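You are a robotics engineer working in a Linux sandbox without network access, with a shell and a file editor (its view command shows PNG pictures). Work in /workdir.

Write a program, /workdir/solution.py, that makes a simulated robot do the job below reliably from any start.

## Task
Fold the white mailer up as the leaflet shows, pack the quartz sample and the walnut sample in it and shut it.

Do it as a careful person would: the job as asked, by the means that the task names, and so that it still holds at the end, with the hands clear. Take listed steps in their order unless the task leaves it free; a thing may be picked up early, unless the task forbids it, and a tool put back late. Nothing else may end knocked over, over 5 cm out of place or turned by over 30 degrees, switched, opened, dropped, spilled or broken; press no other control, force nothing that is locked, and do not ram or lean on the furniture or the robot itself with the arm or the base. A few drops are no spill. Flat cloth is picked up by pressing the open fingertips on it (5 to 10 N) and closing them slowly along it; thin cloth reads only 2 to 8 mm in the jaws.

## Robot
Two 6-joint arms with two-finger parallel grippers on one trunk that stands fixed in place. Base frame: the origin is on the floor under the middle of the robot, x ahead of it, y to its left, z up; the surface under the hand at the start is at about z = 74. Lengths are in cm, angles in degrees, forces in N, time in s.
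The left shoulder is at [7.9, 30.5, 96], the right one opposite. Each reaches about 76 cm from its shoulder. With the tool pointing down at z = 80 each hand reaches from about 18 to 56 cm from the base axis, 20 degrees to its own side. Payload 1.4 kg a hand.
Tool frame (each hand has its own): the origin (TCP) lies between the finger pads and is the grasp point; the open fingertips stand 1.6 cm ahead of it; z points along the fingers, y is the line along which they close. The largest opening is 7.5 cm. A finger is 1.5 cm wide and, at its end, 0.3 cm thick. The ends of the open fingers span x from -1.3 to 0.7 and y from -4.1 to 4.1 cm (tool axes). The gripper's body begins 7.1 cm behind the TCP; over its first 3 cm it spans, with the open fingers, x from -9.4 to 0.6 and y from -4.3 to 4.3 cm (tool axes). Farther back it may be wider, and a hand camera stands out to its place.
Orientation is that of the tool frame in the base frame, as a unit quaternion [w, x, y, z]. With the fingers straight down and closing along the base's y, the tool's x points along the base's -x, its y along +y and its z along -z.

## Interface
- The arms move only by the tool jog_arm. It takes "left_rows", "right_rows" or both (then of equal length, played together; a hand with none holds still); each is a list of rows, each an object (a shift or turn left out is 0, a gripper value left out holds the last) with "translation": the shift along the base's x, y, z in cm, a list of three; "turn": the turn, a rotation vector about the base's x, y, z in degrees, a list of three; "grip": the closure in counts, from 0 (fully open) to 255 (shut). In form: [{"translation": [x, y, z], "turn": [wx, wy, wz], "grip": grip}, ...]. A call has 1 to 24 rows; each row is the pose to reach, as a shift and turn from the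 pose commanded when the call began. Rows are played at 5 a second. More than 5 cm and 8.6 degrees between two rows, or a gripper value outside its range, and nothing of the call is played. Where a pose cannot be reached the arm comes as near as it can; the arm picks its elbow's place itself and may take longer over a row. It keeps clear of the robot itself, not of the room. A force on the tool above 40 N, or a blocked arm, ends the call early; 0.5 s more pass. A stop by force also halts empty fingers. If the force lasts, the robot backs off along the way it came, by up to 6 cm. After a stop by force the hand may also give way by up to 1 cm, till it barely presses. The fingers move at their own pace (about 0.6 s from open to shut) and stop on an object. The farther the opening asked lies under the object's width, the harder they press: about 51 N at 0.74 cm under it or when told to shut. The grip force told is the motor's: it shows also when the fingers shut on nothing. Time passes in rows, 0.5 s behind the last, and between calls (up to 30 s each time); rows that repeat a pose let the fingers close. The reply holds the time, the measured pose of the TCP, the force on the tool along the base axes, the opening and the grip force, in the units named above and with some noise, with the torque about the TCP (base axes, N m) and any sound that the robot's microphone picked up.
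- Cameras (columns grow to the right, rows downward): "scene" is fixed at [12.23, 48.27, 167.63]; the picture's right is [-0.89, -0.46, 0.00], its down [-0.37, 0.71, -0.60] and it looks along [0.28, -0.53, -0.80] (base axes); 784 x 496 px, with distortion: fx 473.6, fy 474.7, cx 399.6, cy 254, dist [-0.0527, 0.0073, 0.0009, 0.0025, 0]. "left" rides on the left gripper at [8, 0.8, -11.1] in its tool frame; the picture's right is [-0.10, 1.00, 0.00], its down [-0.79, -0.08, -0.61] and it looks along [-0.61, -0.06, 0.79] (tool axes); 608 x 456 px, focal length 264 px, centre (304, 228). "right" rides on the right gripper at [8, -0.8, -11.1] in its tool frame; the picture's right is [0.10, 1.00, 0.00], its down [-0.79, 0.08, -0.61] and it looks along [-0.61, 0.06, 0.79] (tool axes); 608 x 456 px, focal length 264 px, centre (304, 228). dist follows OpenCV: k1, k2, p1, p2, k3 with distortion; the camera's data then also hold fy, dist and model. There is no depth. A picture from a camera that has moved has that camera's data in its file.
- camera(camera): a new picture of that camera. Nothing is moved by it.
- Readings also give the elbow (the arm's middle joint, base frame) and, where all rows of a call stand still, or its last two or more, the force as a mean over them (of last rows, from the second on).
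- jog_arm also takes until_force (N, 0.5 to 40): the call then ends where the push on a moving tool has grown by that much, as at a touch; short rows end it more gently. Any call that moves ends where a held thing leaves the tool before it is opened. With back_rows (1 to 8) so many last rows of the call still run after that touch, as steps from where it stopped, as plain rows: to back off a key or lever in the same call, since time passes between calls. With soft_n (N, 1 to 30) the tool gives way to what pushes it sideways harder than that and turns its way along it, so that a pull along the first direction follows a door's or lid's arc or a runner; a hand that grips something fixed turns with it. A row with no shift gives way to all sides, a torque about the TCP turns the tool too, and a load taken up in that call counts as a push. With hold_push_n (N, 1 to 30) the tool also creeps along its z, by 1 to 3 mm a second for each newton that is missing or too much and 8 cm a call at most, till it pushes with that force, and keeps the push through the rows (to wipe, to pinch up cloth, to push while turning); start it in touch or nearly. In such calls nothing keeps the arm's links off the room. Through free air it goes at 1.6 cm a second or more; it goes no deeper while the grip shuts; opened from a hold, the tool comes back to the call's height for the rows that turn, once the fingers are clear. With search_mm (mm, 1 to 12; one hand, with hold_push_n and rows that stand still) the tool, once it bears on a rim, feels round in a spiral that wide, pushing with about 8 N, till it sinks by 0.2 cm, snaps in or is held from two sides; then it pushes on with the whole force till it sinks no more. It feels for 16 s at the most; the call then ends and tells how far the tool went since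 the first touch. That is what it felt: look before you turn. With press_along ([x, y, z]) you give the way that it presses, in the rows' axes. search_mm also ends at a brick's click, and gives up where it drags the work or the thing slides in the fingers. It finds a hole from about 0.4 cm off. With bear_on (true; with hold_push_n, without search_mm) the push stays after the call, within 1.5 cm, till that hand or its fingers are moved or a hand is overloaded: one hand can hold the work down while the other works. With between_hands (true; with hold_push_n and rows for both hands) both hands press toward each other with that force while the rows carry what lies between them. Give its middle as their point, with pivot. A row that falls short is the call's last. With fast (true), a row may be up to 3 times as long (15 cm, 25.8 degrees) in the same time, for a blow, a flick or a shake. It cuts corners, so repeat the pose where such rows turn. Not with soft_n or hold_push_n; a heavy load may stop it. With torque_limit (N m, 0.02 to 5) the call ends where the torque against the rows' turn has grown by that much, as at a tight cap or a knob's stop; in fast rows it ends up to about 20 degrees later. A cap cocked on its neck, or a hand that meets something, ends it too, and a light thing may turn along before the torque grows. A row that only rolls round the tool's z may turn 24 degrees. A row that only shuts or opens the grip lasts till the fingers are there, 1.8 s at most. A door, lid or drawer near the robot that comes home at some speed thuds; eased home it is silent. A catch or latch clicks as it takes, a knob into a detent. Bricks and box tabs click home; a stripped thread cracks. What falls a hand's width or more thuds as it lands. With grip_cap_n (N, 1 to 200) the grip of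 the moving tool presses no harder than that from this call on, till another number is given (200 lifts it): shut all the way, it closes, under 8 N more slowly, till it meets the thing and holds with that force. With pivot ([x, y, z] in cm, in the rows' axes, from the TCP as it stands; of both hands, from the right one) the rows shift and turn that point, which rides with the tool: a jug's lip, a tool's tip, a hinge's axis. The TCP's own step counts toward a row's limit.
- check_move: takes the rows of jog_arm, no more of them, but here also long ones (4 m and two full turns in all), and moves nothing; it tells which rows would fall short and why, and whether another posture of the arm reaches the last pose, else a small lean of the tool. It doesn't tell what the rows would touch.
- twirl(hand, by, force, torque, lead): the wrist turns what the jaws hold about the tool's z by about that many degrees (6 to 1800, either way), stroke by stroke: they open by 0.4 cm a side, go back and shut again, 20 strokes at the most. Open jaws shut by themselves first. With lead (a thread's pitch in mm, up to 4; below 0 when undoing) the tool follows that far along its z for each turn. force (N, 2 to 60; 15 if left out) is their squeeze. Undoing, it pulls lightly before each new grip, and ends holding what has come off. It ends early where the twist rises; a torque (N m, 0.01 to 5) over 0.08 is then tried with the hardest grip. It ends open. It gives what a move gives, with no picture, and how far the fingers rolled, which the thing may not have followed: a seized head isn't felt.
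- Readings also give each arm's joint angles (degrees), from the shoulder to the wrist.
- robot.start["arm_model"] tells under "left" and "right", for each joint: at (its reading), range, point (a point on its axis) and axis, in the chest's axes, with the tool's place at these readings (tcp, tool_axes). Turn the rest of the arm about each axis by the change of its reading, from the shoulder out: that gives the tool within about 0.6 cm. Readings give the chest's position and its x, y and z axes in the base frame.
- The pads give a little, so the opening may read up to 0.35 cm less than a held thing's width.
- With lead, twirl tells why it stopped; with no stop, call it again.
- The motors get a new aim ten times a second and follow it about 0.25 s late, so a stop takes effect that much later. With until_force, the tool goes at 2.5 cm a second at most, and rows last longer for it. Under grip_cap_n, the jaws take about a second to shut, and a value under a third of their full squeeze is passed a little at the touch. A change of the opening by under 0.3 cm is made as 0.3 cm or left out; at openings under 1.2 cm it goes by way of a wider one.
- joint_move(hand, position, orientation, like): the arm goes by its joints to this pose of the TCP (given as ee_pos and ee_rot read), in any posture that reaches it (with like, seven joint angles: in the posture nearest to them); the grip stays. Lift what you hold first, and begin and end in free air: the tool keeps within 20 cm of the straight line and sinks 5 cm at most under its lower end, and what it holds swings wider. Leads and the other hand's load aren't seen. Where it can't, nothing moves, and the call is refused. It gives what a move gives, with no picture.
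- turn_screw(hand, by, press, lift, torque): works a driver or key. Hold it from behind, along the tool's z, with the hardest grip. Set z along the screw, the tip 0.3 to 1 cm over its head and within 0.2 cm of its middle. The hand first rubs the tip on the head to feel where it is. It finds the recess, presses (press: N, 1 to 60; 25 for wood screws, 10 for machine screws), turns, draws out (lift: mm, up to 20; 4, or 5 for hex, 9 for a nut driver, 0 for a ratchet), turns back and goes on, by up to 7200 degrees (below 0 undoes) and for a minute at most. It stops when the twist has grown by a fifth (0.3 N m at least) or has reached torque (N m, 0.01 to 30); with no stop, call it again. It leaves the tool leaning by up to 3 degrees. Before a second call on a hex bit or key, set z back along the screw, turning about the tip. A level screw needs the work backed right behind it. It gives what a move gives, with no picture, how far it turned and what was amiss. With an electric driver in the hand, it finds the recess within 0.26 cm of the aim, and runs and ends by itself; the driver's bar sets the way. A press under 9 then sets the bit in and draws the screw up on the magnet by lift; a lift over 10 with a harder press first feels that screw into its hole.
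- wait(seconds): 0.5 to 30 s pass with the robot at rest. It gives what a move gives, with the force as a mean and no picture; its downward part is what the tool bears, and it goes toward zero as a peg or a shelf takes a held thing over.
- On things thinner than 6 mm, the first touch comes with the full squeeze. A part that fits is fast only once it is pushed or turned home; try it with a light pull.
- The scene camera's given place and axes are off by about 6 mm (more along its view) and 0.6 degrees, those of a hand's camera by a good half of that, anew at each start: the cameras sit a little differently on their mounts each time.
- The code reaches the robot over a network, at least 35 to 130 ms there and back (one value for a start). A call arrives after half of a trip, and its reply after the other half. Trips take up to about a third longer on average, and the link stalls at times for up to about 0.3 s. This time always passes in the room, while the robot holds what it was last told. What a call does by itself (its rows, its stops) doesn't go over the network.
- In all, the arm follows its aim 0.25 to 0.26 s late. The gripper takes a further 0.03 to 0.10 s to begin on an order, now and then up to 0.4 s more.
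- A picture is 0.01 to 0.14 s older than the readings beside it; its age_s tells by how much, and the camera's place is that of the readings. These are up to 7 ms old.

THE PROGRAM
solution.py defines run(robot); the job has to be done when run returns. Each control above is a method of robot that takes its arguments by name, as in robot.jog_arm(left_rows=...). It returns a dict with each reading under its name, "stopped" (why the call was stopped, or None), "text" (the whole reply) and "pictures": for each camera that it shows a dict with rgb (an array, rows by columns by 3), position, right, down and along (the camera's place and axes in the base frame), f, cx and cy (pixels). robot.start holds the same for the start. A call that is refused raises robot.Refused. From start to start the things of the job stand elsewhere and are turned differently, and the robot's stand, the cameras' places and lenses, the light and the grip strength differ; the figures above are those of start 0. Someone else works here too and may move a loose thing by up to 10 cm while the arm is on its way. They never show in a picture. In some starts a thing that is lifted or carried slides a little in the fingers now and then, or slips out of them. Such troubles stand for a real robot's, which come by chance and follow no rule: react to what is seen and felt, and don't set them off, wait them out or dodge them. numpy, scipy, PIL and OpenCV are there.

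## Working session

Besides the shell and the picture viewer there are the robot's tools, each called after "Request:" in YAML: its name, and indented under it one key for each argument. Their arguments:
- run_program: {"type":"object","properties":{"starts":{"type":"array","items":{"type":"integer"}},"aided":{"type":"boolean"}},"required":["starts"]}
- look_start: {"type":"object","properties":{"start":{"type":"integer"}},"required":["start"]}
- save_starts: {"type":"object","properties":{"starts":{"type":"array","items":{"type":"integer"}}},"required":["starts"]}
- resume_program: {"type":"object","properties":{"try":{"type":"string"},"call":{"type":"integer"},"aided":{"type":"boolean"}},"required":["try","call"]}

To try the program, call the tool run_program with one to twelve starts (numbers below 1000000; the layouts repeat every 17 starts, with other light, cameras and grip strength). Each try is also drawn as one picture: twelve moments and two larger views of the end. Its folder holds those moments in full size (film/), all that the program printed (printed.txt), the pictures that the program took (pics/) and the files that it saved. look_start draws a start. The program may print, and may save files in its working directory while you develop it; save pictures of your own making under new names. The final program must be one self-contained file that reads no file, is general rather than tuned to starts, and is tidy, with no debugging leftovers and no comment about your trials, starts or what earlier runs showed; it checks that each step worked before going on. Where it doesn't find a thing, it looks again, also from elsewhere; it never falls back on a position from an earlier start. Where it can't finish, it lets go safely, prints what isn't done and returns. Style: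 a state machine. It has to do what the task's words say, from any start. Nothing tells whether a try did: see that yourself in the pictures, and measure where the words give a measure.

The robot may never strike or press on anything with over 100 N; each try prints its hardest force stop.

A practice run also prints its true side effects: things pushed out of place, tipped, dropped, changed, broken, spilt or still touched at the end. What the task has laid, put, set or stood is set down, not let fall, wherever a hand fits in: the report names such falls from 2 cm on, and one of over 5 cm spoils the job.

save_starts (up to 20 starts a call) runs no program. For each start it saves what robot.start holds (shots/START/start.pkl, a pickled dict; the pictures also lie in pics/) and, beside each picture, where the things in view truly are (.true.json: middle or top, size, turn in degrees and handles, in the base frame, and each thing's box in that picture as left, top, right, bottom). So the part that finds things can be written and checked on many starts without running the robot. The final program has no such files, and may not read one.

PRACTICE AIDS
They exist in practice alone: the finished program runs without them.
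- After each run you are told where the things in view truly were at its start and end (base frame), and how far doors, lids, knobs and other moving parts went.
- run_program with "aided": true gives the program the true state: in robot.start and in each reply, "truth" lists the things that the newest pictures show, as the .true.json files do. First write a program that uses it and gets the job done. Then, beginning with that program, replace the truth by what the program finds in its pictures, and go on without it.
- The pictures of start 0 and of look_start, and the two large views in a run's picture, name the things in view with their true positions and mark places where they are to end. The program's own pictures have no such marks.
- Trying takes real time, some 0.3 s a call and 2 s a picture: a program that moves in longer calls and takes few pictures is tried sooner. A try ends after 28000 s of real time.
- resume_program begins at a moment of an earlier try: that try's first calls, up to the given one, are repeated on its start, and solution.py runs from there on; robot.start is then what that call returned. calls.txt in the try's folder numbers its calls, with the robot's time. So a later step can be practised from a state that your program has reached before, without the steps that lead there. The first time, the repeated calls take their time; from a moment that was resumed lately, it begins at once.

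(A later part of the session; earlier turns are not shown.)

Request:
run_program:
  starts: [37,38,39,41,44,46,48,49,50,51,52,53]

```text
start 37: the program ran to its end; ended at 1310 s after 595 calls; force stops 1, the hardest at 43 N; side effects: none; picture: runs/064_start37/film.png
truly, at the start (base frame, cm): white mailer middle [43.6, -1.7, 74.1], turned -167.0 degrees; quartz sample middle [47.6, 28.5, 74.9], turned 165.0 degrees; white mailer inside top [43.6, -2.1, 74.3], turned -167.0 degrees; walnut sample middle [44.5, -50.4, 74.9], turned -176.0 degrees; white mailer tuck flap middle [49.4, -26.8, 74.1], turned to -0.0 degrees (shut 90.0, open 0.0); white mailer right lid wing middle [36.8, -21.2, 74.1], turned to 0.0 degrees (shut 90.0, open 0.0)
truly, at the end (base frame, cm): white mailer front wall middle [36.7, 12.3, 77.3], turned to 89.5 degrees (shut 90.0, open 0.0); white mailer tuck flap middle [36.7, 12.0, 77.2], turned to 88.1 degrees (shut 90.0, open 0.0); white mailer right wall top middle [27.0, 6.8, 80.4], turned to 92.9 degrees (shut 90.0, open 0.0); white mailer right outer wall middle [26.7, 6.8, 77.3], turned to 89.6 degrees (shut 90.0, open 0.0); white mailer right inner wall middle [27.4, 6.8, 77.3], turned to 86.5 degrees (shut 90.0, open 0.0); white mailer lid middle [36.5, 6.6, 80.2], turned to 91.5 degrees (shut 90.0, open 0.0); white mailer left wall top middle [46.1, 6.4, 80.5], turned to 82.5 degrees (shut 90.0, open 0.0)
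truly, parts that move: white mailer tuck flap turns from 90 (shut) to 0 (open) degrees: -0 at the start, -0 to 107.3 on the way, 88.1 at the end; white mailer right lid wing turns from 90 (shut) to 0 (open) degrees: 0 at the start, 0 to 158.5 on the way, 93.4 at the end; white mailer lid turns from 90 (shut) to 0 (open) degrees: -0 at the start, -3.2 to 91.5 on the way, 91.5 at the end; white mailer right back ear turns from 90 (shut) to 0 (open) degrees: 0 at the start, -26.9 to 149.1 on the way, 89.5 at the end; white mailer back wall turns from 90 (shut) to 0 (open) degrees: -0 at the start, -1.1 to 147.6 on the way, 90.9 at the end; white mailer left lid wing turns from 90 (shut) to 0 (open) degrees: 0 at the start, 0 to 156.8 on the way, 92.4 at the end; white mailer front wall turns from 90 (shut) to 0 (open) degrees: 0 at the start, -0.1 to 148.1 on the way, 89.5 at the end; white mailer left front ear turns from 90 (shut) to 0 (open) degrees: -0 at the start, -27.7 to 145.4 on the way, 89.5 at the end
Done: the mailer is folded, packed and shut.

start 38: the program ran to its end; ended at 1396 s after 661 calls; force stops 0; side effects: none; picture: runs/064_start38/film.png
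truly, at the start (base frame, cm): white mailer middle [48.4, -5.3, 74.1], turned 31.0 degrees; quartz sample middle [44.7, 41.6, 74.9], turned -149.0 degrees; white mailer inside top [48.2, -4.9, 74.3], turned 31.0 degrees; walnut sample middle [47.5, -38.9, 74.9], turned -168.0 degrees; white mailer left inner wall middle [31.4, -15.6, 74.1], turned to -0.0 degrees (shut 90.0, open 0.0); white mailer tuck flap middle [35.1, 16.7, 74.1], turned to -0.0 degrees (shut 90.0, open 0.0); white mailer left wall top middle [34.3, -13.8, 74.1], turned to -0.0 degrees (shut 90.0, open 0.0); white mailer left outer wall middle [37.3, -12.0, 74.1], turned to -0.0 degrees (shut 90.0, open 0.0); white mailer left lid wing middle [29.9, 4.0, 74.1], turned to 0.0 degrees (shut 90.0, open 0.0); white mailer lid middle [39.4, 9.6, 74.1], turned to -0.0 degrees (shut 90.0, open 0.0); white mailer left back ear middle [33.7, -4.1, 74.1], turned to 0.0 degrees (shut 90.0, open 0.0); white mailer left front ear middle [42.7, -18.9, 74.1], turned to -0.0 degrees (shut 90.0, open 0.0); white mailer back wall middle [43.9, 2.3, 74.1], turned to -0.0 degrees (shut 90.0, open 0.0); white mailer right lid wing middle [48.8, 15.4, 74.1], turned to 0.0 degrees (shut 90.0, open 0.0); white mailer front wall middle [53.0, -12.8, 74.1], turned to 0.0 degrees (shut 90.0, open 0.0); white mailer right back ear middle [54.2, 8.4, 74.1], turned to 0.0 degrees (shut 90.0, open 0.0)
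truly, at the end (base frame, cm): white mailer front wall middle [41.8, 11.7, 77.3], turned to 89.5 degrees (shut 90.0, open 0.0); white mailer tuck flap middle [41.8, 11.4, 77.2], turned to 88.1 degrees (shut 90.0, open 0.0); white mailer right wall top middle [32.2, 6.2, 80.5], turned to 90.3 degrees (shut 90.0, open 0.0); white mailer right outer wall middle [31.8, 6.2, 77.3], turned to 89.6 degrees (shut 90.0, open 0.0); white mailer right lid wing middle [33.2, 6.0, 77.9], turned to 94.0 degrees (shut 90.0, open 0.0); white mailer right inner wall middle [32.6, 6.2, 77.3], turned to 89.0 degrees (shut 90.0, open 0.0); white mailer lid middle [41.7, 6.0, 80.2], turned to 91.5 degrees (shut 90.0, open 0.0)
truly, parts that move: white mailer left inner wall turns from 90 (shut) to 0 (open) degrees: -0 at the start, -0 to 105.7 on the way, 86.9 at the end; white mailer tuck flap turns from 90 (shut) to 0 (open) degrees: -0 at the start, -0 to 106 on the way, 88.1 at the end; white mailer left wall top turns from 90 (shut) to 0 (open) degrees: -0 at the start, -0 to 92.8 on the way, 92.5 at the end; white mailer left outer wall turns from 90 (shut) to 0 (open) degrees: -0 at the start, -0.9 to 90.4 on the way, 89.6 at the end; white mailer left lid wing turns from 90 (shut) to 0 (open) degrees: 0 at the start, 0 to 159.9 on the way, 94.2 at the end; white mailer lid turns from 90 (shut) to 0 (open) degrees: -0 at the start, -3.8 to 91.5 on the way, 91.5 at the end; white mailer left back ear turns from 90 (shut) to 0 (open) degrees: 0 at the start, -27.6 to 152.9 on the way, 89.5 at the end; white mailer left front ear turns from 90 (shut) to 0 (open) degrees: -0 at the start, -23.9 to 148.5 on the way, 89.5 at the end
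Setback while trying to tuck the flap in: the tuck flap is not behind the front wall.
Done: the mailer is folded, packed and shut.

start 39: the program ran to its end; ended at 1533 s after 690 calls; force stops 0; side effects: none; picture: runs/064_start39/film.png
truly, at the start (base frame, cm): white mailer middle [39.0, -6.7, 74.1], turned -72.0 degrees; quartz sample middle [59.3, 19.0, 74.9], turned -28.0 degrees; white mailer inside top [39.4, -6.6, 74.3], turned -72.0 degrees; walnut sample middle [54.1, -29.7, 74.9], turned -100.0 degrees; white mailer right front ear middle [34.4, -20.8, 74.1], turned to -0.0 degrees (shut 90.0, open 0.0); white mailer right inner wall middle [45.1, -25.7, 74.1], turned to 0.0 degrees (shut 90.0, open 0.0); white mailer right wall top middle [44.0, -22.4, 74.1], turned to 0.0 degrees (shut 90.0, open 0.0); white mailer right outer wall middle [43.0, -19.1, 74.1], turned to -0.0 degrees (shut 90.0, open 0.0); white mailer left inner wall middle [32.9, 12.3, 74.1], turned to 0.0 degrees (shut 90.0, open 0.0)
truly, at the end (base frame, cm): white mailer front wall middle [37.8, 12.6, 77.3], turned to 89.5 degrees (shut 90.0, open 0.0); white mailer tuck flap middle [37.8, 12.3, 77.2], turned to 88.1 degrees (shut 90.0, open 0.0); white mailer right wall top middle [28.4, 6.7, 80.4], turned to 90.5 degrees (shut 90.0, open 0.0); white mailer right lid wing middle [29.4, 6.6, 77.9], turned to 94.9 degrees (shut 90.0, open 0.0); white mailer right outer wall middle [28.1, 6.6, 77.3], turned to 89.6 degrees (shut 90.0, open 0.0); white mailer right inner wall middle [28.8, 6.7, 77.3], turned to 88.8 degrees (shut 90.0, open 0.0); white mailer lid middle [37.9, 6.8, 80.2], turned to 91.5 degrees (shut 90.0, open 0.0); white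 mailer left wall top middle [47.4, 7.1, 80.4], turned to 92.4 degrees (shut 90.0, open 0.0)
truly, parts that move: white mailer right front ear turns from 90 (shut) to 0 (open) degrees: -0 at the start, -26.3 to 144.9 on the way, 89.5 at the end; white mailer right inner wall turns from 90 (shut) to 0 (open) degrees: 0 at the start, 0 to 103.6 on the way, 88.8 at the end; white mailer right wall top turns from 90 (shut) to 0 (open) degrees: 0 at the start, 0 to 99.4 on the way, 90.5 at the end; white mailer right outer wall turns from 90 (shut) to 0 (open) degrees: -0 at the start, -9 to 90.4 on the way, 89.6 at the end; white mailer left inner wall turns from 90 (shut) to 0 (open) degrees: 0 at the start, 0 to 104.5 on the way, 86.9 at the end; white mailer left wall top turns from 90 (shut) to 0 (open) degrees: 0 at the start, 0 to 99.2 on the way, 92.4 at the end; white mailer right back ear turns from 90 (shut) to 0 (open) degrees: 0 at the start, -41.3 to 150.1 on the way, 89.5 at the end; white mailer front wall turns from 90 (shut) to 0 (open) degrees: 0 at the start, 0 to 147.6 on the way, 89.5 at the end
Done: the mailer is folded, packed and shut.

start 41: the program ran to its end; ended at 1275 s after 596 calls; force stops 1, the hardest at 41 N; side effects: none; picture: runs/064_start41/film.png
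truly, at the start (base frame, cm): white mailer middle [42.5, -5.8, 74.1], turned 162.0 degrees; quartz sample middle [38.4, 25.5, 74.9], turned 172.0 degrees; white mailer inside top [42.4, -6.2, 74.3], turned 162.0 degrees; walnut sample middle [49.9, -42.0, 74.9], turned -8.0 degrees; white mailer right wall top middle [26.9, -0.6, 74.1], turned to -0.0 degrees (shut 90.0, open 0.0); white mailer right inner wall middle [23.6, 0.5, 74.1], turned to -0.0 degrees (shut 90.0, open 0.0); white mailer right outer wall middle [30.2, -1.7, 74.1], turned to -0.0 degrees (shut 90.0, open 0.0); white mailer right front ear middle [33.9, 6.2, 74.1], turned to -0.0 degrees (shut 90.0, open 0.0); white mailer lid middle [37.0, -22.4, 74.1], turned to -0.0 degrees (shut 90.0, open 0.0); white mailer right back ear middle [28.4, -10.3, 74.1], turned to 0.0 degrees (shut 90.0, open 0.0); white mailer tuck flap middle [34.4, -30.2, 74.1], turned to -0.0 degrees (shut 90.0, open 0.0); white mailer right lid wing middle [26.5, -18.9, 74.1], turned to 0.0 degrees (shut 90.0, open 0.0); white mailer front wall middle [45.3, 2.5, 74.1], turned to 0.0 degrees (shut 90.0, open 0.0); white mailer back wall middle [39.7, -14.2, 74.1], turned to -0.0 degrees (shut 90.0, open 0.0); white mailer left lid wing middle [47.4, -25.9, 74.1], turned to 0.0 degrees (shut 90.0, open 0.0); white mailer left back ear middle [51.1, -17.9, 74.1], turned to 0.0 degrees (shut 90.0, open 0.0)
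truly, at the end (base frame, cm): white mailer front wall middle [36.8, 11.9, 77.3], turned to 89.5 degrees (shut 90.0, open 0.0); white mailer tuck flap middle [36.8, 11.6, 77.2], turned to 88.1 degrees (shut 90.0, open 0.0); white mailer right wall top middle [27.2, 6.4, 80.4], turned to 91.2 degrees (shut 90.0, open 0.0); white mailer right outer wall middle [26.9, 6.4, 77.3], turned to 89.6 degrees (shut 90.0, open 0.0); white mailer right inner wall middle [27.6, 6.4, 77.3], turned to 88.2 degrees (shut 90.0, open 0.0); white mailer lid middle [36.7, 6.2, 80.2], turned to 91.5 degrees (shut 90.0, open 0.0); white mailer left wall top middle [46.2, 6.2, 80.4], turned to 92.6 degrees (shut 90.0, open 0.0)
truly, parts that move: white mailer right wall top turns from 90 (shut) to 0 (open) degrees: -0 at the start, -0 to 99.3 on the way, 91.2 at the end; white mailer right inner wall turns from 90 (shut) to 0 (open) degrees: -0 at the start, -0 to 106.1 on the way, 88.2 at the end; white mailer right outer wall turns from 90 (shut) to 0 (open) degrees: -0 at the start, -8.7 to 90.4 on the way, 89.6 at the end; white mailer right front ear turns from 90 (shut) to 0 (open) degrees: -0 at the start, -28.3 to 146.3 on the way, 89.5 at the end; white mailer lid turns from 90 (shut) to 0 (open) degrees: -0 at the start, -3.6 to 91.5 on the way, 91.5 at the end; white mailer right back ear turns from 90 (shut) to 0 (open) degrees: 0 at the start, -27.9 to 149.7 on the way, 89.5 at the end; white mailer tuck flap turns from 90 (shut) to 0 (open) degrees: -0 at the start, -0 to 114.7 on the way, 88.1 at the end; white mailer right lid wing turns from 90 (shut) to 0 (open) degrees: 0 at the start, 0 to 161.2 on the way, 94.9 at the end
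Done: the mailer is folded, packed and shut.

start 44: the program ran to its end; ended at 1326 s after 615 calls; force stops 0; side effects: none; picture: runs/064_start44/film.png
truly, at the start (base frame, cm): white mailer middle [31.3, -10.9, 74.1], turned -129.0 degrees; quartz sample middle [33.0, 28.2, 74.9], turned 170.0 degrees; white mailer inside top [31.7, -11.1, 74.3], turned -129.0 degrees; walnut sample middle [26.2, -50.2, 74.9], turned -145.0 degrees; white mailer right back ear middle [30.5, -25.7, 74.1], turned to 0.0 degrees (shut 90.0, open 0.0); white mailer right lid wing middle [37.9, -30.5, 74.1], turned to 0.0 degrees (shut 90.0, open 0.0); white mailer right outer wall middle [23.1, -21.0, 74.1], turned to -0.0 degrees (shut 90.0, open 0.0); white mailer right wall top middle [20.9, -23.7, 74.1], turned to 0.0 degrees (shut 90.0, open 0.0); white mailer back wall middle [38.2, -16.5, 74.1], turned to -0.0 degrees (shut 90.0, open 0.0); white mailer right inner wall middle [18.8, -26.3, 74.1], turned to 0.0 degrees (shut 90.0, open 0.0); white mailer lid middle [44.9, -21.9, 74.1], turned to -0.0 degrees (shut 90.0, open 0.0); white mailer tuck flap middle [51.3, -27.1, 74.1], turned to -0.0 degrees (shut 90.0, open 0.0); white mailer right front ear middle [17.0, -14.7, 74.1], turned to -0.0 degrees (shut 90.0, open 0.0); white mailer front wall middle [24.5, -5.3, 74.1], turned to 0.0 degrees (shut 90.0, open 0.0); white mailer left lid wing middle [51.9, -13.4, 74.1], turned to 0.0 degrees (shut 90.0, open 0.0); white mailer left back ear middle [45.6, -7.1, 74.1], turned to 0.0 degrees (shut 90.0, open 0.0)
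truly, at the end (base frame, cm): white mailer front wall middle [37.5, 12.1, 77.3], turned to 89.4 degrees (shut 90.0, open 0.0); white mailer tuck flap middle [37.5, 11.8, 77.2], turned to 88.1 degrees (shut 90.0, open 0.0); white mailer right wall top middle [28.1, 6.3, 80.4], turned to 92.1 degrees (shut 90.0, open 0.0); white mailer right lid wing middle [29.1, 6.2, 77.9], turned to 95.4 degrees (shut 90.0, open 0.0); white mailer right outer wall middle [27.7, 6.3, 77.3], turned to 89.6 degrees (shut 90.0, open 0.0); white mailer right inner wall middle [28.5, 6.3, 77.3], turned to 87.2 degrees (shut 90.0, open 0.0); white mailer lid middle [37.6, 6.4, 80.2], turned to 91.5 degrees (shut 90.0, open 0.0); mailer leaflet middle [69.3, -50.8, 87.3], turned -103.0 degrees; white mailer left wall top middle [47.1, 6.5, 80.4], turned to 92.2 degrees (shut 90.0, open 0.0)
truly, parts that move: white mailer right back ear turns from 90 (shut) to 0 (open) degrees: 0 at the start, -35.7 to 146.3 on the way, 89.5 at the end; white mailer right lid wing turns from 90 (shut) to 0 (open) degrees: 0 at the start, 0 to 162 on the way, 95.4 at the end; white mailer right outer wall turns from 90 (shut) to 0 (open) degrees: -0 at the start, -9.3 to 90.4 on the way, 89.6 at the end; white mailer right wall top turns from 90 (shut) to 0 (open) degrees: 0 at the start, 0 to 92.9 on the way, 92.1 at the end; white mailer back wall turns from 90 (shut) to 0 (open) degrees: -0 at the start, -1.4 to 150.1 on the way, 90.9 at the end; white mailer right inner wall turns from 90 (shut) to 0 (open) degrees: 0 at the start, 0 to 108.1 on the way, 87.2 at the end; white mailer lid turns from 90 (shut) to 0 (open) degrees: -0 at the start, -3.6 to 91.5 on the way, 91.5 at the end; white mailer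 tuck flap turns from 90 (shut) to 0 (open) degrees: -0 at the start, -0 to 105.2 on the way, 88.1 at the end
Done: the mailer is folded, packed and shut.

start 46: the program ran to its end; ended at 1356 s after 622 calls; force stops 0; side effects: none; picture: runs/064_start46/film.png
truly, at the start (base frame, cm): white mailer middle [38.3, -0.4, 74.1], turned -58.0 degrees; quartz sample middle [57.8, 34.8, 74.9], turned -142.0 degrees; white mailer inside top [38.6, -0.2, 74.3], turned -58.0 degrees; walnut sample middle [37.7, -33.0, 74.9], turned -42.0 degrees; white mailer right front ear middle [37.3, -15.2, 74.1], turned to -0.0 degrees (shut 90.0, open 0.0); white mailer front wall middle [30.9, -5.0, 74.1], turned to 0.0 degrees (shut 90.0, open 0.0); white mailer right outer wall middle [45.2, -11.4, 74.1], turned to -0.0 degrees (shut 90.0, open 0.0); white mailer right wall top middle [47.0, -14.4, 74.1], turned to 0.0 degrees (shut 90.0, open 0.0); white mailer right inner wall middle [48.8, -17.3, 74.1], turned to 0.0 degrees (shut 90.0, open 0.0); white mailer left front ear middle [24.6, 5.2, 74.1], turned to -0.0 degrees (shut 90.0, open 0.0); white mailer right back ear middle [52.0, -6.0, 74.1], turned to 0.0 degrees (shut 90.0, open 0.0); white mailer back wall middle [45.8, 4.2, 74.1], turned to -0.0 degrees (shut 90.0, open 0.0); white mailer left outer wall middle [31.4, 10.6, 74.1], turned to -0.0 degrees (shut 90.0, open 0.0); white mailer left wall top middle [29.6, 13.6, 74.1], turned to 0.0 degrees (shut 90.0, open 0.0); white mailer left inner wall middle [27.8, 16.5, 74.1], turned to 0.0 degrees (shut 90.0, open 0.0); white mailer left back ear middle [39.3, 14.4, 74.1], turned to 0.0 degrees (shut 90.0, open 0.0)
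truly, at the end (base frame, cm): white mailer front wall middle [37.9, 12.4, 77.3], turned to 89.5 degrees (shut 90.0, open 0.0); white mailer tuck flap middle [37.9, 12.1, 77.2], turned to 88.1 degrees (shut 90.0, open 0.0); white mailer right wall top middle [28.4, 6.7, 80.4], turned to 92.4 degrees (shut 90.0, open 0.0); white mailer right lid wing middle [29.4, 6.6, 77.9], turned to 93.6 degrees (shut 90.0, open 0.0); white mailer right outer wall middle [28.1, 6.7, 77.3], turned to 89.6 degrees (shut 90.0, open 0.0); white mailer right inner wall middle [28.8, 6.7, 77.3], turned to 86.9 degrees (shut 90.0, open 0.0); white mailer lid middle [37.9, 6.7, 80.2], turned to 91.5 degrees (shut 90.0, open 0.0); white mailer left wall top middle [47.5, 6.8, 80.4], turned to 92.4 degrees (shut 90.0, open 0.0)
truly, parts that move: white mailer right front ear turns from 90 (shut) to 0 (open) degrees: -0 at the start, -25.7 to 150.3 on the way, 89.5 at the end; white mailer front wall turns from 90 (shut) to 0 (open) degrees: 0 at the start, 0 to 147.4 on the way, 89.5 at the end; white mailer right outer wall turns from 90 (shut) to 0 (open) degrees: -0 at the start, -9.2 to 90.4 on the way, 89.6 at the end; white mailer right wall top turns from 90 (shut) to 0 (open) degrees: 0 at the start, 0 to 99.5 on the way, 92.4 at the end; white mailer right inner wall turns from 90 (shut) to 0 (open) degrees: 0 at the start, 0 to 106 on the way, 86.9 at the end; white mailer left front ear turns from 90 (shut) to 0 (open) degrees: -0 at the start, -25.7 to 146 on the way, 89.5 at the end; white mailer right back ear turns from 90 (shut) to 0 (open) degrees: 0 at the start, -27.8 to 147.4 on the way, 89.5 at the end; white mailer back wall turns from 90 (shut) to 0 (open) degrees: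 -0 at the start, -1.1 to 148.2 on the way, 90.9 at the end
Done: the mailer is folded, packed and shut.

start 48: the program ran to its end; ended at 1411 s after 637 calls; force stops 0; side effects: none; picture: runs/064_start48/film.png
truly, at the start (base frame, cm): white mailer middle [39.6, -15.0, 74.1], turned -40.0 degrees; quartz sample middle [34.7, 11.8, 74.9], turned -13.0 degrees; white mailer inside top [39.9, -14.7, 74.3], turned -40.0 degrees; walnut sample middle [31.5, -42.5, 74.9], turned -55.0 degrees; white mailer left inner wall middle [24.3, -2.3, 74.1], turned to 0.0 degrees (shut 90.0, open 0.0); white mailer left wall top middle [26.9, -4.5, 74.1], turned to 0.0 degrees (shut 90.0, open 0.0); white mailer left outer wall middle [29.6, -6.7, 74.1], turned to -0.0 degrees (shut 90.0, open 0.0); white mailer right front ear middle [43.3, -29.3, 74.1], turned to -0.0 degrees (shut 90.0, open 0.0); white mailer left back ear middle [35.9, -0.7, 74.1], turned to 0.0 degrees (shut 90.0, open 0.0); white mailer front wall middle [34.0, -21.8, 74.1], turned to 0.0 degrees (shut 90.0, open 0.0); white mailer left front ear middle [24.9, -14.0, 74.1], turned to -0.0 degrees (shut 90.0, open 0.0); white mailer right outer wall middle [49.6, -23.3, 74.1], turned to -0.0 degrees (shut 90.0, open 0.0); white mailer left lid wing middle [42.3, 5.5, 74.1], turned to 0.0 degrees (shut 90.0, open 0.0); white mailer right wall top middle [52.3, -25.5, 74.1], turned to 0.0 degrees (shut 90.0, open 0.0); white mailer back wall middle [45.3, -8.2, 74.1], turned to -0.0 degrees (shut 90.0, open 0.0); white mailer right inner wall middle [55.0, -27.7, 74.1], turned to 0.0 degrees (shut 90.0, open 0.0)
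truly, at the end (base frame, cm): white mailer front wall middle [37.8, 12.3, 77.3], turned to 89.5 degrees (shut 90.0, open 0.0); white mailer tuck flap middle [37.8, 12.0, 77.2], turned to 88.1 degrees (shut 90.0, open 0.0); white mailer right wall top middle [28.4, 6.5, 80.4], turned to 92.3 degrees (shut 90.0, open 0.0); white mailer right lid wing middle [29.4, 6.4, 77.9], turned to 95.3 degrees (shut 90.0, open 0.0); white mailer right outer wall middle [28.0, 6.5, 77.3], turned to 89.6 degrees (shut 90.0, open 0.0); white mailer right inner wall middle [28.8, 6.5, 77.3], turned to 87.0 degrees (shut 90.0, open 0.0); white mailer lid middle [37.9, 6.5, 80.2], turned to 91.5 degrees (shut 90.0, open 0.0)
truly, parts that move: white mailer left inner wall turns from 90 (shut) to 0 (open) degrees: 0 at the start, 0 to 107.7 on the way, 86.8 at the end; white mailer left wall top turns from 90 (shut) to 0 (open) degrees: 0 at the start, 0 to 92.9 on the way, 92.5 at the end; white mailer left outer wall turns from 90 (shut) to 0 (open) degrees: -0 at the start, -1.1 to 90.4 on the way, 89.6 at the end; white mailer right front ear turns from 90 (shut) to 0 (open) degrees: -0 at the start, -25.5 to 144.9 on the way, 89.5 at the end; white mailer left back ear turns from 90 (shut) to 0 (open) degrees: 0 at the start, -40.4 to 141.8 on the way, 89.5 at the end; white mailer front wall turns from 90 (shut) to 0 (open) degrees: 0 at the start, 0 to 147.3 on the way, 89.5 at the end; white mailer left front ear turns from 90 (shut) to 0 (open) degrees: -0 at the start, -25.5 to 153.1 on the way, 89.5 at the end; white mailer right outer wall turns from 90 (shut) to 0 (open) degrees: -0 at the start, -8.5 to 90.4 on the way, 89.6 at the end
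Done: the mailer is folded, packed and shut.

start 49: the program ran to its end; ended at 1431 s after 658 calls; force stops 0; side effects: none; picture: runs/064_start49/film.png
truly, at the start (base frame, cm): white mailer middle [44.5, -3.3, 74.1], turned -92.0 degrees; quartz sample middle [50.2, 36.2, 74.9], turned -170.0 degrees; white mailer inside top [44.9, -3.3, 74.3], turned -92.0 degrees; walnut sample middle [46.2, -32.1, 74.9], turned -80.0 degrees; white mailer right wall top middle [43.8, -19.7, 74.1], turned to 0.0 degrees (shut 90.0, open 0.0); white mailer right front ear middle [35.3, -14.9, 74.1], turned to -0.0 degrees (shut 90.0, open 0.0); white mailer right inner wall middle [43.6, -23.2, 74.1], turned to 0.0 degrees (shut 90.0, open 0.0); white mailer right outer wall middle [43.9, -16.3, 74.1], turned to -0.0 degrees (shut 90.0, open 0.0); white mailer right back ear middle [52.6, -15.6, 74.1], turned to 0.0 degrees (shut 90.0, open 0.0); white mailer front wall middle [35.7, -2.9, 74.1], turned to 0.0 degrees (shut 90.0, open 0.0); white mailer back wall middle [53.3, -3.6, 74.1], turned to -0.0 degrees (shut 90.0, open 0.0); white mailer right lid wing middle [61.5, -15.0, 74.1], turned to 0.0 degrees (shut 90.0, open 0.0); white mailer lid middle [61.9, -4.0, 74.1], turned to -0.0 degrees (shut 90.0, open 0.0); white mailer left front ear middle [36.3, 9.1, 74.1], turned to -0.0 degrees (shut 90.0, open 0.0); white mailer left outer wall middle [45.0, 9.7, 74.1], turned to -0.0 degrees (shut 90.0, open 0.0); white mailer left back ear middle [53.6, 8.4, 74.1], turned to 0.0 degrees (shut 90.0, open 0.0)
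truly, at the end (base frame, cm): white mailer front wall middle [37.9, 12.7, 77.3], turned to 89.5 degrees (shut 90.0, open 0.0); white mailer tuck flap middle [37.9, 12.4, 77.2], turned to 88.1 degrees (shut 90.0, open 0.0); white mailer right wall top middle [28.4, 7.1, 80.4], turned to 92.4 degrees (shut 90.0, open 0.0); white mailer right outer wall middle [28.1, 7.1, 77.3], turned to 89.6 degrees (shut 90.0, open 0.0); white mailer right inner wall middle [28.8, 7.1, 77.3], turned to 86.9 degrees (shut 90.0, open 0.0); white mailer lid middle [37.9, 7.0, 80.2], turned to 91.5 degrees (shut 90.0, open 0.0); white mailer left wall top middle [47.4, 7.0, 80.4], turned to 92.4 degrees (shut 90.0, open 0.0)
truly, parts that move: white mailer right wall top turns from 90 (shut) to 0 (open) degrees: 0 at the start, 0 to 99.5 on the way, 92.4 at the end; white mailer right front ear turns from 90 (shut) to 0 (open) degrees: -0 at the start, -23.8 to 149.3 on the way, 89.5 at the end; white mailer right inner wall turns from 90 (shut) to 0 (open) degrees: 0 at the start, 0 to 105.9 on the way, 86.9 at the end; white mailer right outer wall turns from 90 (shut) to 0 (open) degrees: -0 at the start, -9 to 90.4 on the way, 89.6 at the end; white mailer right back ear turns from 90 (shut) to 0 (open) degrees: 0 at the start, -32.5 to 145.7 on the way, 89.5 at the end; white mailer front wall turns from 90 (shut) to 0 (open) degrees: 0 at the start, 0 to 146.7 on the way, 89.5 at the end; white mailer back wall turns from 90 (shut) to 0 (open) degrees: -0 at the start, -1.3 to 149.4 on the way, 90.9 at the end; white mailer right lid wing turns from 90 (shut) to 0 (open) degrees: 0 at the start, 0 to 157.3 on the way, 92.6 at the end
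Setback while trying to shut the lid: the lid does not stay shut.
Done: the mailer is folded, packed and shut.

start 50: the program ran to its end; ended at 1436 s after 653 calls; force stops 0; side effects: none; picture: runs/064_start50/film.png
truly, at the start (base frame, cm): white mailer middle [49.9, -3.8, 74.1], turned 6.0 degrees; quartz sample middle [33.2, 24.8, 74.9], turned -59.0 degrees; white mailer inside top [49.9, -3.4, 74.3], turned 6.0 degrees; walnut sample middle [42.0, -31.1, 74.9], turned 116.0 degrees; white mailer left lid wing middle [37.0, 12.4, 74.1], turned to 0.0 degrees (shut 90.0, open 0.0); white mailer left back ear middle [37.0, 3.5, 74.1], turned to 0.0 degrees (shut 90.0, open 0.0); white mailer left inner wall middle [30.1, -6.0, 74.1], turned to 0.0 degrees (shut 90.0, open 0.0); white mailer left wall top middle [33.5, -5.6, 74.1], turned to 0.0 degrees (shut 90.0, open 0.0); white mailer left front ear middle [39.0, -13.7, 74.1], turned to -0.0 degrees (shut 90.0, open 0.0); white mailer left outer wall middle [37.0, -5.2, 74.1], turned to -0.0 degrees (shut 90.0, open 0.0); white mailer lid middle [48.0, 13.6, 74.1], turned to -0.0 degrees (shut 90.0, open 0.0); white mailer back wall middle [48.9, 5.0, 74.1], turned to -0.0 degrees (shut 90.0, open 0.0); white mailer tuck flap middle [47.1, 21.8, 74.1], turned to -0.0 degrees (shut 90.0, open 0.0); white mailer front wall middle [50.9, -12.5, 74.1], turned to 0.0 degrees (shut 90.0, open 0.0); white mailer right lid wing middle [58.9, 14.8, 74.1], turned to 0.0 degrees (shut 90.0, open 0.0); white mailer right back ear middle [60.9, 6.2, 74.1], turned to 0.0 degrees (shut 90.0, open 0.0)
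truly, at the end (base frame, cm): white mailer front wall middle [37.8, 12.4, 77.3], turned to 89.5 degrees (shut 90.0, open 0.0); white mailer tuck flap middle [37.8, 12.1, 77.2], turned to 88.1 degrees (shut 90.0, open 0.0); white mailer right wall top middle [28.3, 6.6, 80.4], turned to 92.6 degrees (shut 90.0, open 0.0); white mailer right outer wall middle [28.0, 6.6, 77.3], turned to 89.6 degrees (shut 90.0, open 0.0); white mailer right inner wall middle [28.7, 6.6, 77.3], turned to 86.8 degrees (shut 90.0, open 0.0); white mailer lid middle [37.8, 6.6, 80.2], turned to 91.5 degrees (shut 90.0, open 0.0); white mailer left wall top middle [47.3, 6.7, 80.4], turned to 92.5 degrees (shut 90.0, open 0.0)
truly, parts that move: white mailer left lid wing turns from 90 (shut) to 0 (open) degrees: 0 at the start, 0 to 158.5 on the way, 93.4 at the end; white mailer left back ear turns from 90 (shut) to 0 (open) degrees: 0 at the start, -40.8 to 153 on the way, 89.5 at the end; white mailer left inner wall turns from 90 (shut) to 0 (open) degrees: 0 at the start, 0 to 108.1 on the way, 86.9 at the end; white mailer left wall top turns from 90 (shut) to 0 (open) degrees: 0 at the start, 0 to 99.2 on the way, 92.5 at the end; white mailer left front ear turns from 90 (shut) to 0 (open) degrees: -0 at the start, -25.3 to 148.1 on the way, 89.5 at the end; white mailer left outer wall turns from 90 (shut) to 0 (open) degrees: -0 at the start, -0.9 to 90.4 on the way, 89.6 at the end; white mailer lid turns from 90 (shut) to 0 (open) degrees: -0 at the start, -3.8 to 91.5 on the way, 91.5 at the end; white mailer back wall turns from 90 (shut) to 0 (open) degrees: -0 at the start, -1 to 151.5 on the way, 90.9 at the end
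Done: the mailer is folded, packed and shut.

start 51: the program ran to its end; ended at 1398 s after 662 calls; force stops 0; side effects: none; picture: runs/064_start51/film.png
truly, at the start (base frame, cm): white mailer middle [48.6, -21.3, 74.1], turned -39.0 degrees; quartz sample middle [49.8, 19.7, 74.9], turned -124.0 degrees; white mailer inside top [48.8, -21.0, 74.3], turned -39.0 degrees; walnut sample middle [32.3, -52.7, 74.9], turned -122.0 degrees; white mailer left front ear middle [33.8, -20.5, 74.1], turned to -0.0 degrees (shut 90.0, open 0.0); white mailer front wall middle [43.0, -28.1, 74.1], turned to 0.0 degrees (shut 90.0, open 0.0); white mailer left outer wall middle [38.5, -13.1, 74.1], turned to -0.0 degrees (shut 90.0, open 0.0); white mailer left wall top middle [35.8, -10.9, 74.1], turned to 0.0 degrees (shut 90.0, open 0.0); white mailer left inner wall middle [33.1, -8.8, 74.1], turned to 0.0 degrees (shut 90.0, open 0.0); white mailer right front ear middle [52.4, -35.6, 74.1], turned to -0.0 degrees (shut 90.0, open 0.0); white mailer left back ear middle [44.7, -7.0, 74.1], turned to 0.0 degrees (shut 90.0, open 0.0); white mailer back wall middle [54.1, -14.5, 74.1], turned to -0.0 degrees (shut 90.0, open 0.0); white mailer right outer wall middle [58.7, -29.5, 74.1], turned to -0.0 degrees (shut 90.0, open 0.0); white mailer right wall top middle [61.4, -31.7, 74.1], turned to 0.0 degrees (shut 90.0, open 0.0); white mailer right back ear middle [63.3, -22.2, 74.1], turned to 0.0 degrees (shut 90.0, open 0.0); white mailer right inner wall middle [64.0, -33.9, 74.1], turned to 0.0 degrees (shut 90.0, open 0.0)
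truly, at the end (base frame, cm): white mailer front wall middle [38.2, 12.5, 77.3], turned to 89.5 degrees (shut 90.0, open 0.0); white mailer tuck flap middle [38.1, 12.2, 77.2], turned to 88.1 degrees (shut 90.0, open 0.0); white mailer right wall top middle [28.6, 6.9, 80.4], turned to 92.5 degrees (shut 90.0, open 0.0); white mailer right lid wing middle [29.6, 6.8, 77.9], turned to 95.4 degrees (shut 90.0, open 0.0); white mailer right outer wall middle [28.2, 6.9, 77.3], turned to 89.6 degrees (shut 90.0, open 0.0); white mailer right inner wall middle [28.9, 6.9, 77.3], turned to 86.8 degrees (shut 90.0, open 0.0); white mailer lid middle [38.1, 6.7, 80.2], turned to 91.5 degrees (shut 90.0, open 0.0)
truly, parts that move: white mailer left front ear turns from 90 (shut) to 0 (open) degrees: -0 at the start, -28.6 to 147.9 on the way, 89.5 at the end; white mailer front wall turns from 90 (shut) to 0 (open) degrees: 0 at the start, 0 to 148.8 on the way, 89.5 at the end; white mailer left outer wall turns from 90 (shut) to 0 (open) degrees: -0 at the start, -0.8 to 90.4 on the way, 89.6 at the end; white mailer left wall top turns from 90 (shut) to 0 (open) degrees: 0 at the start, 0 to 98.8 on the way, 88.8 at the end; white mailer left inner wall turns from 90 (shut) to 0 (open) degrees: 0 at the start, 0 to 108 on the way, 90.5 at the end; white mailer right front ear turns from 90 (shut) to 0 (open) degrees: -0 at the start, -28.6 to 149.4 on the way, 89.5 at the end; white mailer left back ear turns from 90 (shut) to 0 (open) degrees: 0 at the start, -27.8 to 156.1 on the way, 89.5 at the end; white mailer back wall turns from 90 (shut) to 0 (open) degrees: -0 at the start, -1.1 to 148.1 on the way, 90.9 at the end
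Done: the mailer is folded, packed and shut.

start 52: the program ran to its end; ended at 1374 s after 643 calls; force stops 0; side effects: none; picture: runs/064_start52/film.png
truly, at the start (base frame, cm): white mailer middle [41.5, -7.7, 74.1], turned -74.0 degrees; quartz sample middle [37.2, 21.2, 74.9], turned 24.0 degrees; white mailer inside top [41.9, -7.6, 74.3], turned -74.0 degrees; walnut sample middle [33.5, -48.5, 74.9], turned -23.0 degrees; white mailer left front ear middle [29.9, 1.5, 74.1], turned to -0.0 degrees (shut 90.0, open 0.0); white mailer left wall top middle [37.1, 8.2, 74.1], turned to 0.0 degrees (shut 90.0, open 0.0); white mailer left outer wall middle [38.0, 4.8, 74.1], turned to -0.0 degrees (shut 90.0, open 0.0); white mailer left inner wall middle [36.2, 11.5, 74.1], turned to 0.0 degrees (shut 90.0, open 0.0); white mailer right front ear middle [36.4, -21.6, 74.1], turned to -0.0 degrees (shut 90.0, open 0.0); white mailer front wall middle [33.1, -10.1, 74.1], turned to 0.0 degrees (shut 90.0, open 0.0); white mailer right inner wall middle [46.9, -26.9, 74.1], turned to 0.0 degrees (shut 90.0, open 0.0); white mailer right wall top middle [45.9, -23.6, 74.1], turned to 0.0 degrees (shut 90.0, open 0.0); white mailer right outer wall middle [45.0, -20.2, 74.1], turned to -0.0 degrees (shut 90.0, open 0.0); white mailer left back ear middle [46.6, 6.2, 74.1], turned to 0.0 degrees (shut 90.0, open 0.0); white mailer back wall middle [50.0, -5.3, 74.1], turned to -0.0 degrees (shut 90.0, open 0.0); white mailer right back ear middle [53.1, -16.9, 74.1], turned to 0.0 degrees (shut 90.0, open 0.0)
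truly, at the end (base frame, cm): white mailer front wall middle [37.3, 12.3, 77.3], turned to 89.5 degrees (shut 90.0, open 0.0); white mailer tuck flap middle [37.3, 12.0, 77.2], turned to 88.1 degrees (shut 90.0, open 0.0); white mailer right wall top middle [27.8, 6.6, 80.4], turned to 92.3 degrees (shut 90.0, open 0.0); white mailer right outer wall middle [27.4, 6.6, 77.3], turned to 89.6 degrees (shut 90.0, open 0.0); white mailer right inner wall middle [28.2, 6.6, 77.3], turned to 87.1 degrees (shut 90.0, open 0.0); white mailer lid middle [37.3, 6.5, 80.2], turned to 91.5 degrees (shut 90.0, open 0.0); mailer leaflet middle [68.9, -46.0, 87.3], turned -79.0 degrees; white mailer left wall top middle [46.8, 6.6, 80.4], turned to 92.2 degrees (shut 90.0, open 0.0)
truly, parts that move: white mailer left front ear turns from 90 (shut) to 0 (open) degrees: -0 at the start, -27.1 to 146.9 on the way, 89.5 at the end; white mailer left wall top turns from 90 (shut) to 0 (open) degrees: 0 at the start, 0 to 92.9 on the way, 92.2 at the end; white mailer left outer wall turns from 90 (shut) to 0 (open) degrees: -0 at the start, -0.8 to 90.4 on the way, 89.6 at the end; white mailer left inner wall turns from 90 (shut) to 0 (open) degrees: 0 at the start, 0 to 109.3 on the way, 87.1 at the end; white mailer right front ear turns from 90 (shut) to 0 (open) degrees: -0 at the start, -27.1 to 157 on the way, 89.5 at the end; white mailer front wall turns from 90 (shut) to 0 (open) degrees: 0 at the start, 0 to 147.8 on the way, 89.5 at the end; white mailer right inner wall turns from 90 (shut) to 0 (open) degrees: 0 at the start, 0 to 109.1 on the way, 87.1 at the end; white mailer right wall top turns from 90 (shut) to 0 (open) degrees: 0 at the start, 0 to 99.3 on the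 way, 92.3 at the end
Done: the mailer is folded, packed and shut.

start 53: the program ran to its end; ended at 1358 s after 641 calls; force stops 0; side effects: none; picture: runs/064_start53/film.png
truly, at the start (base frame, cm): white mailer middle [53.5, 13.6, 74.1], turned 126.0 degrees; quartz sample middle [28.4, 30.8, 74.9], turned 176.0 degrees; white mailer inside top [53.2, 13.4, 74.3], turned 126.0 degrees; walnut sample middle [45.6, -16.4, 74.9], turned 115.0 degrees; white mailer right inner wall middle [41.7, 29.6, 74.1], turned to 0.0 degrees (shut 90.0, open 0.0); white mailer right wall top middle [43.8, 26.9, 74.1], turned to 0.0 degrees (shut 90.0, open 0.0); white mailer right back ear middle [39.5, 18.1, 74.1], turned to 0.0 degrees (shut 90.0, open 0.0); white mailer right outer wall middle [45.8, 24.1, 74.1], turned to -0.0 degrees (shut 90.0, open 0.0); white mailer right lid wing middle [32.9, 12.1, 74.1], turned to 0.0 degrees (shut 90.0, open 0.0); white mailer right front ear middle [53.4, 28.4, 74.1], turned to -0.0 degrees (shut 90.0, open 0.0); white mailer back wall middle [46.4, 8.4, 74.1], turned to -0.0 degrees (shut 90.0, open 0.0); white mailer lid middle [39.5, 3.2, 74.1], turned to -0.0 degrees (shut 90.0, open 0.0); white mailer front wall middle [60.6, 18.8, 74.1], turned to 0.0 degrees (shut 90.0, open 0.0); white mailer tuck flap middle [32.8, -1.7, 74.1], turned to -0.0 degrees (shut 90.0, open 0.0); white mailer left back ear middle [53.7, -1.2, 74.1], turned to 0.0 degrees (shut 90.0, open 0.0); white mailer left lid wing middle [46.0, -5.7, 74.1], turned to 0.0 degrees (shut 90.0, open 0.0)
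truly, at the end (base frame, cm): white mailer front wall middle [37.9, 12.3, 77.3], turned to 89.4 degrees (shut 90.0, open 0.0); white mailer tuck flap middle [37.9, 12.0, 77.2], turned to 88.1 degrees (shut 90.0, open 0.0); white mailer right wall top middle [28.2, 6.9, 80.4], turned to 92.4 degrees (shut 90.0, open 0.0); white mailer right lid wing middle [29.1, 6.7, 77.9], turned to 91.3 degrees (shut 90.0, open 0.0); white mailer right outer wall middle [27.9, 6.9, 77.3], turned to 89.6 degrees (shut 90.0, open 0.0); white mailer right inner wall middle [28.6, 6.9, 77.3], turned to 86.9 degrees (shut 90.0, open 0.0); white mailer lid middle [37.7, 6.6, 80.2], turned to 91.5 degrees (shut 90.0, open 0.0); mailer leaflet middle [68.8, -43.4, 87.3], turned -91.0 degrees
truly, parts that move: white mailer right inner wall turns from 90 (shut) to 0 (open) degrees: 0 at the start, 0 to 110.2 on the way, 86.9 at the end; white mailer right wall top turns from 90 (shut) to 0 (open) degrees: 0 at the start, 0 to 99.5 on the way, 92.4 at the end; white mailer right back ear turns from 90 (shut) to 0 (open) degrees: 0 at the start, -38.3 to 146.1 on the way, 89.5 at the end; white mailer right outer wall turns from 90 (shut) to 0 (open) degrees: -0 at the start, -8.1 to 90.4 on the way, 89.6 at the end; white mailer right lid wing turns from 90 (shut) to 0 (open) degrees: 0 at the start, 0 to 155.3 on the way, 91.3 at the end; white mailer right front ear turns from 90 (shut) to 0 (open) degrees: -0 at the start, -10.3 to 150.4 on the way, 89.5 at the end; white mailer back wall turns from 90 (shut) to 0 (open) degrees: -0 at the start, -1 to 150.9 on the way, 90.9 at the end; white mailer lid turns from 90 (shut) to 0 (open) degrees: -0 at the start, -4 to 91.5 on the way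, 91.5 at the end
Setback while trying to crease the tuck flap: the tuck flap has not taken its crease.
Done: the mailer is folded, packed and shut.
```

```bash
cd /workdir; sort -k4 -n /tmp/mem.txt | tail -1; ls runs/064_start37/pics | sed -n '200,230p' | tr '\n' ' '; ls runs/064_start37/pics | wc -l; ls runs/064_start37/film
```

```text
09:49:08 Mem: 3984 2205 1782 13 236 1779 25
407_right.png 408_scene.json 408_scene.png 416_left.json 416_left.png 417_right.json 417_right.png 418_scene.json 418_scene.png 422_left.json 422_left.png 434_left.json 434_left.png 435_right.json 435_right.png 436_scene.json 436_scene.png 438_left.json 438_left.png 439_right.json 439_right.png 440_scene.json 440_scene.png 448_left.json 448_left.png 449_right.json 449_right.png 450_scene.json 450_scene.png 454_right.json 454_right.png 344
00_0s.png
01_94s.png
02_241s.png
03_440s.png
04_580s.png
05_719s.png
06_890s.png
07_962s.png
08_1074s.png
09_1127s.png
10_1207s.png
11_1310s.png
```

View /workdir/runs/064_start49/film.png

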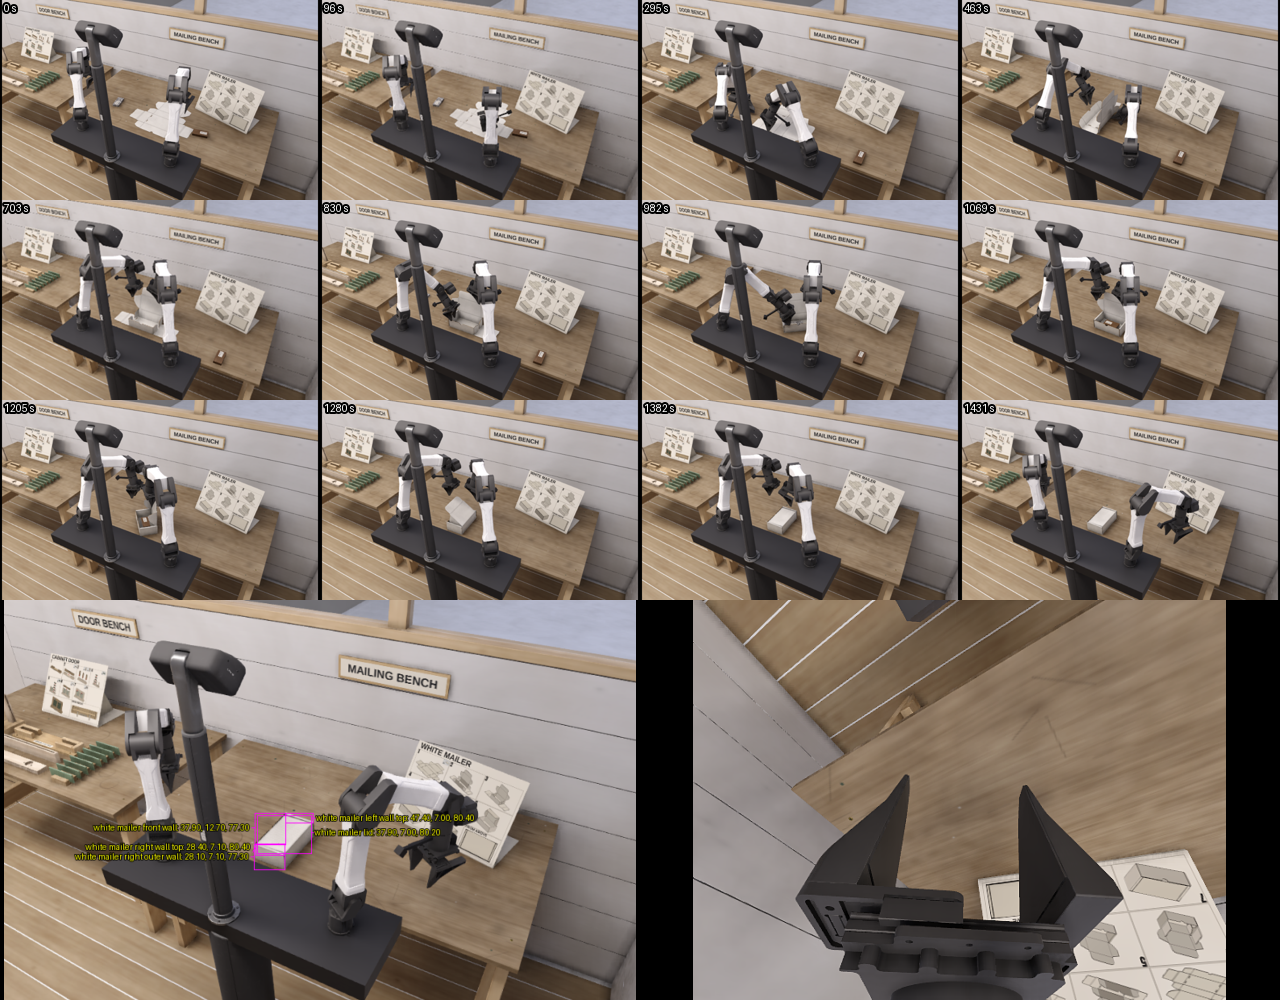

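```bash
cd /workdir; cat > dev/packed.py <<'E'
# montage: for each try of a run, the box just after each sample went in (the survey after a lone hand-camera look)
import sys,glob,re,json,cv2,numpy as np
tiles=[]
for d in sorted(glob.glob(f'runs/{sys.argv[1]}_*')):
    P=sorted((int(re.match(r'\d+',f.split('/')[-1])[0]),f) for f in glob.glob(d+'/pics/*.png')); N={n for n,_ in P}
    lone=[(n,f) for n,f in P if n>300 and n-1 not in N and n+1 not in N]
    for hand in ('left','right'):
        n=max(n for n,f in lone if hand in f); m,f=next((m,f) for m,f in P if m>n and hand in f and m+1 in N)
        im=cv2.imread(f)[20:380,110:500]; im=cv2.resize(im,(300,277),interpolation=cv2.INTER_AREA)
        cv2.putText(im,f'{d[9:]} {m} {hand}',(4,16),0,.5,(255,0,255),2); tiles.append(im)
while len(tiles)%6: tiles.append(tiles[0]*0)
cv2.imwrite('pics/a.png',np.vstack([np.hstack(tiles[k:k+6]) for k in range(0,len(tiles),6)]))
E
python dev/packed.py 064
```

```text
(no output)
```

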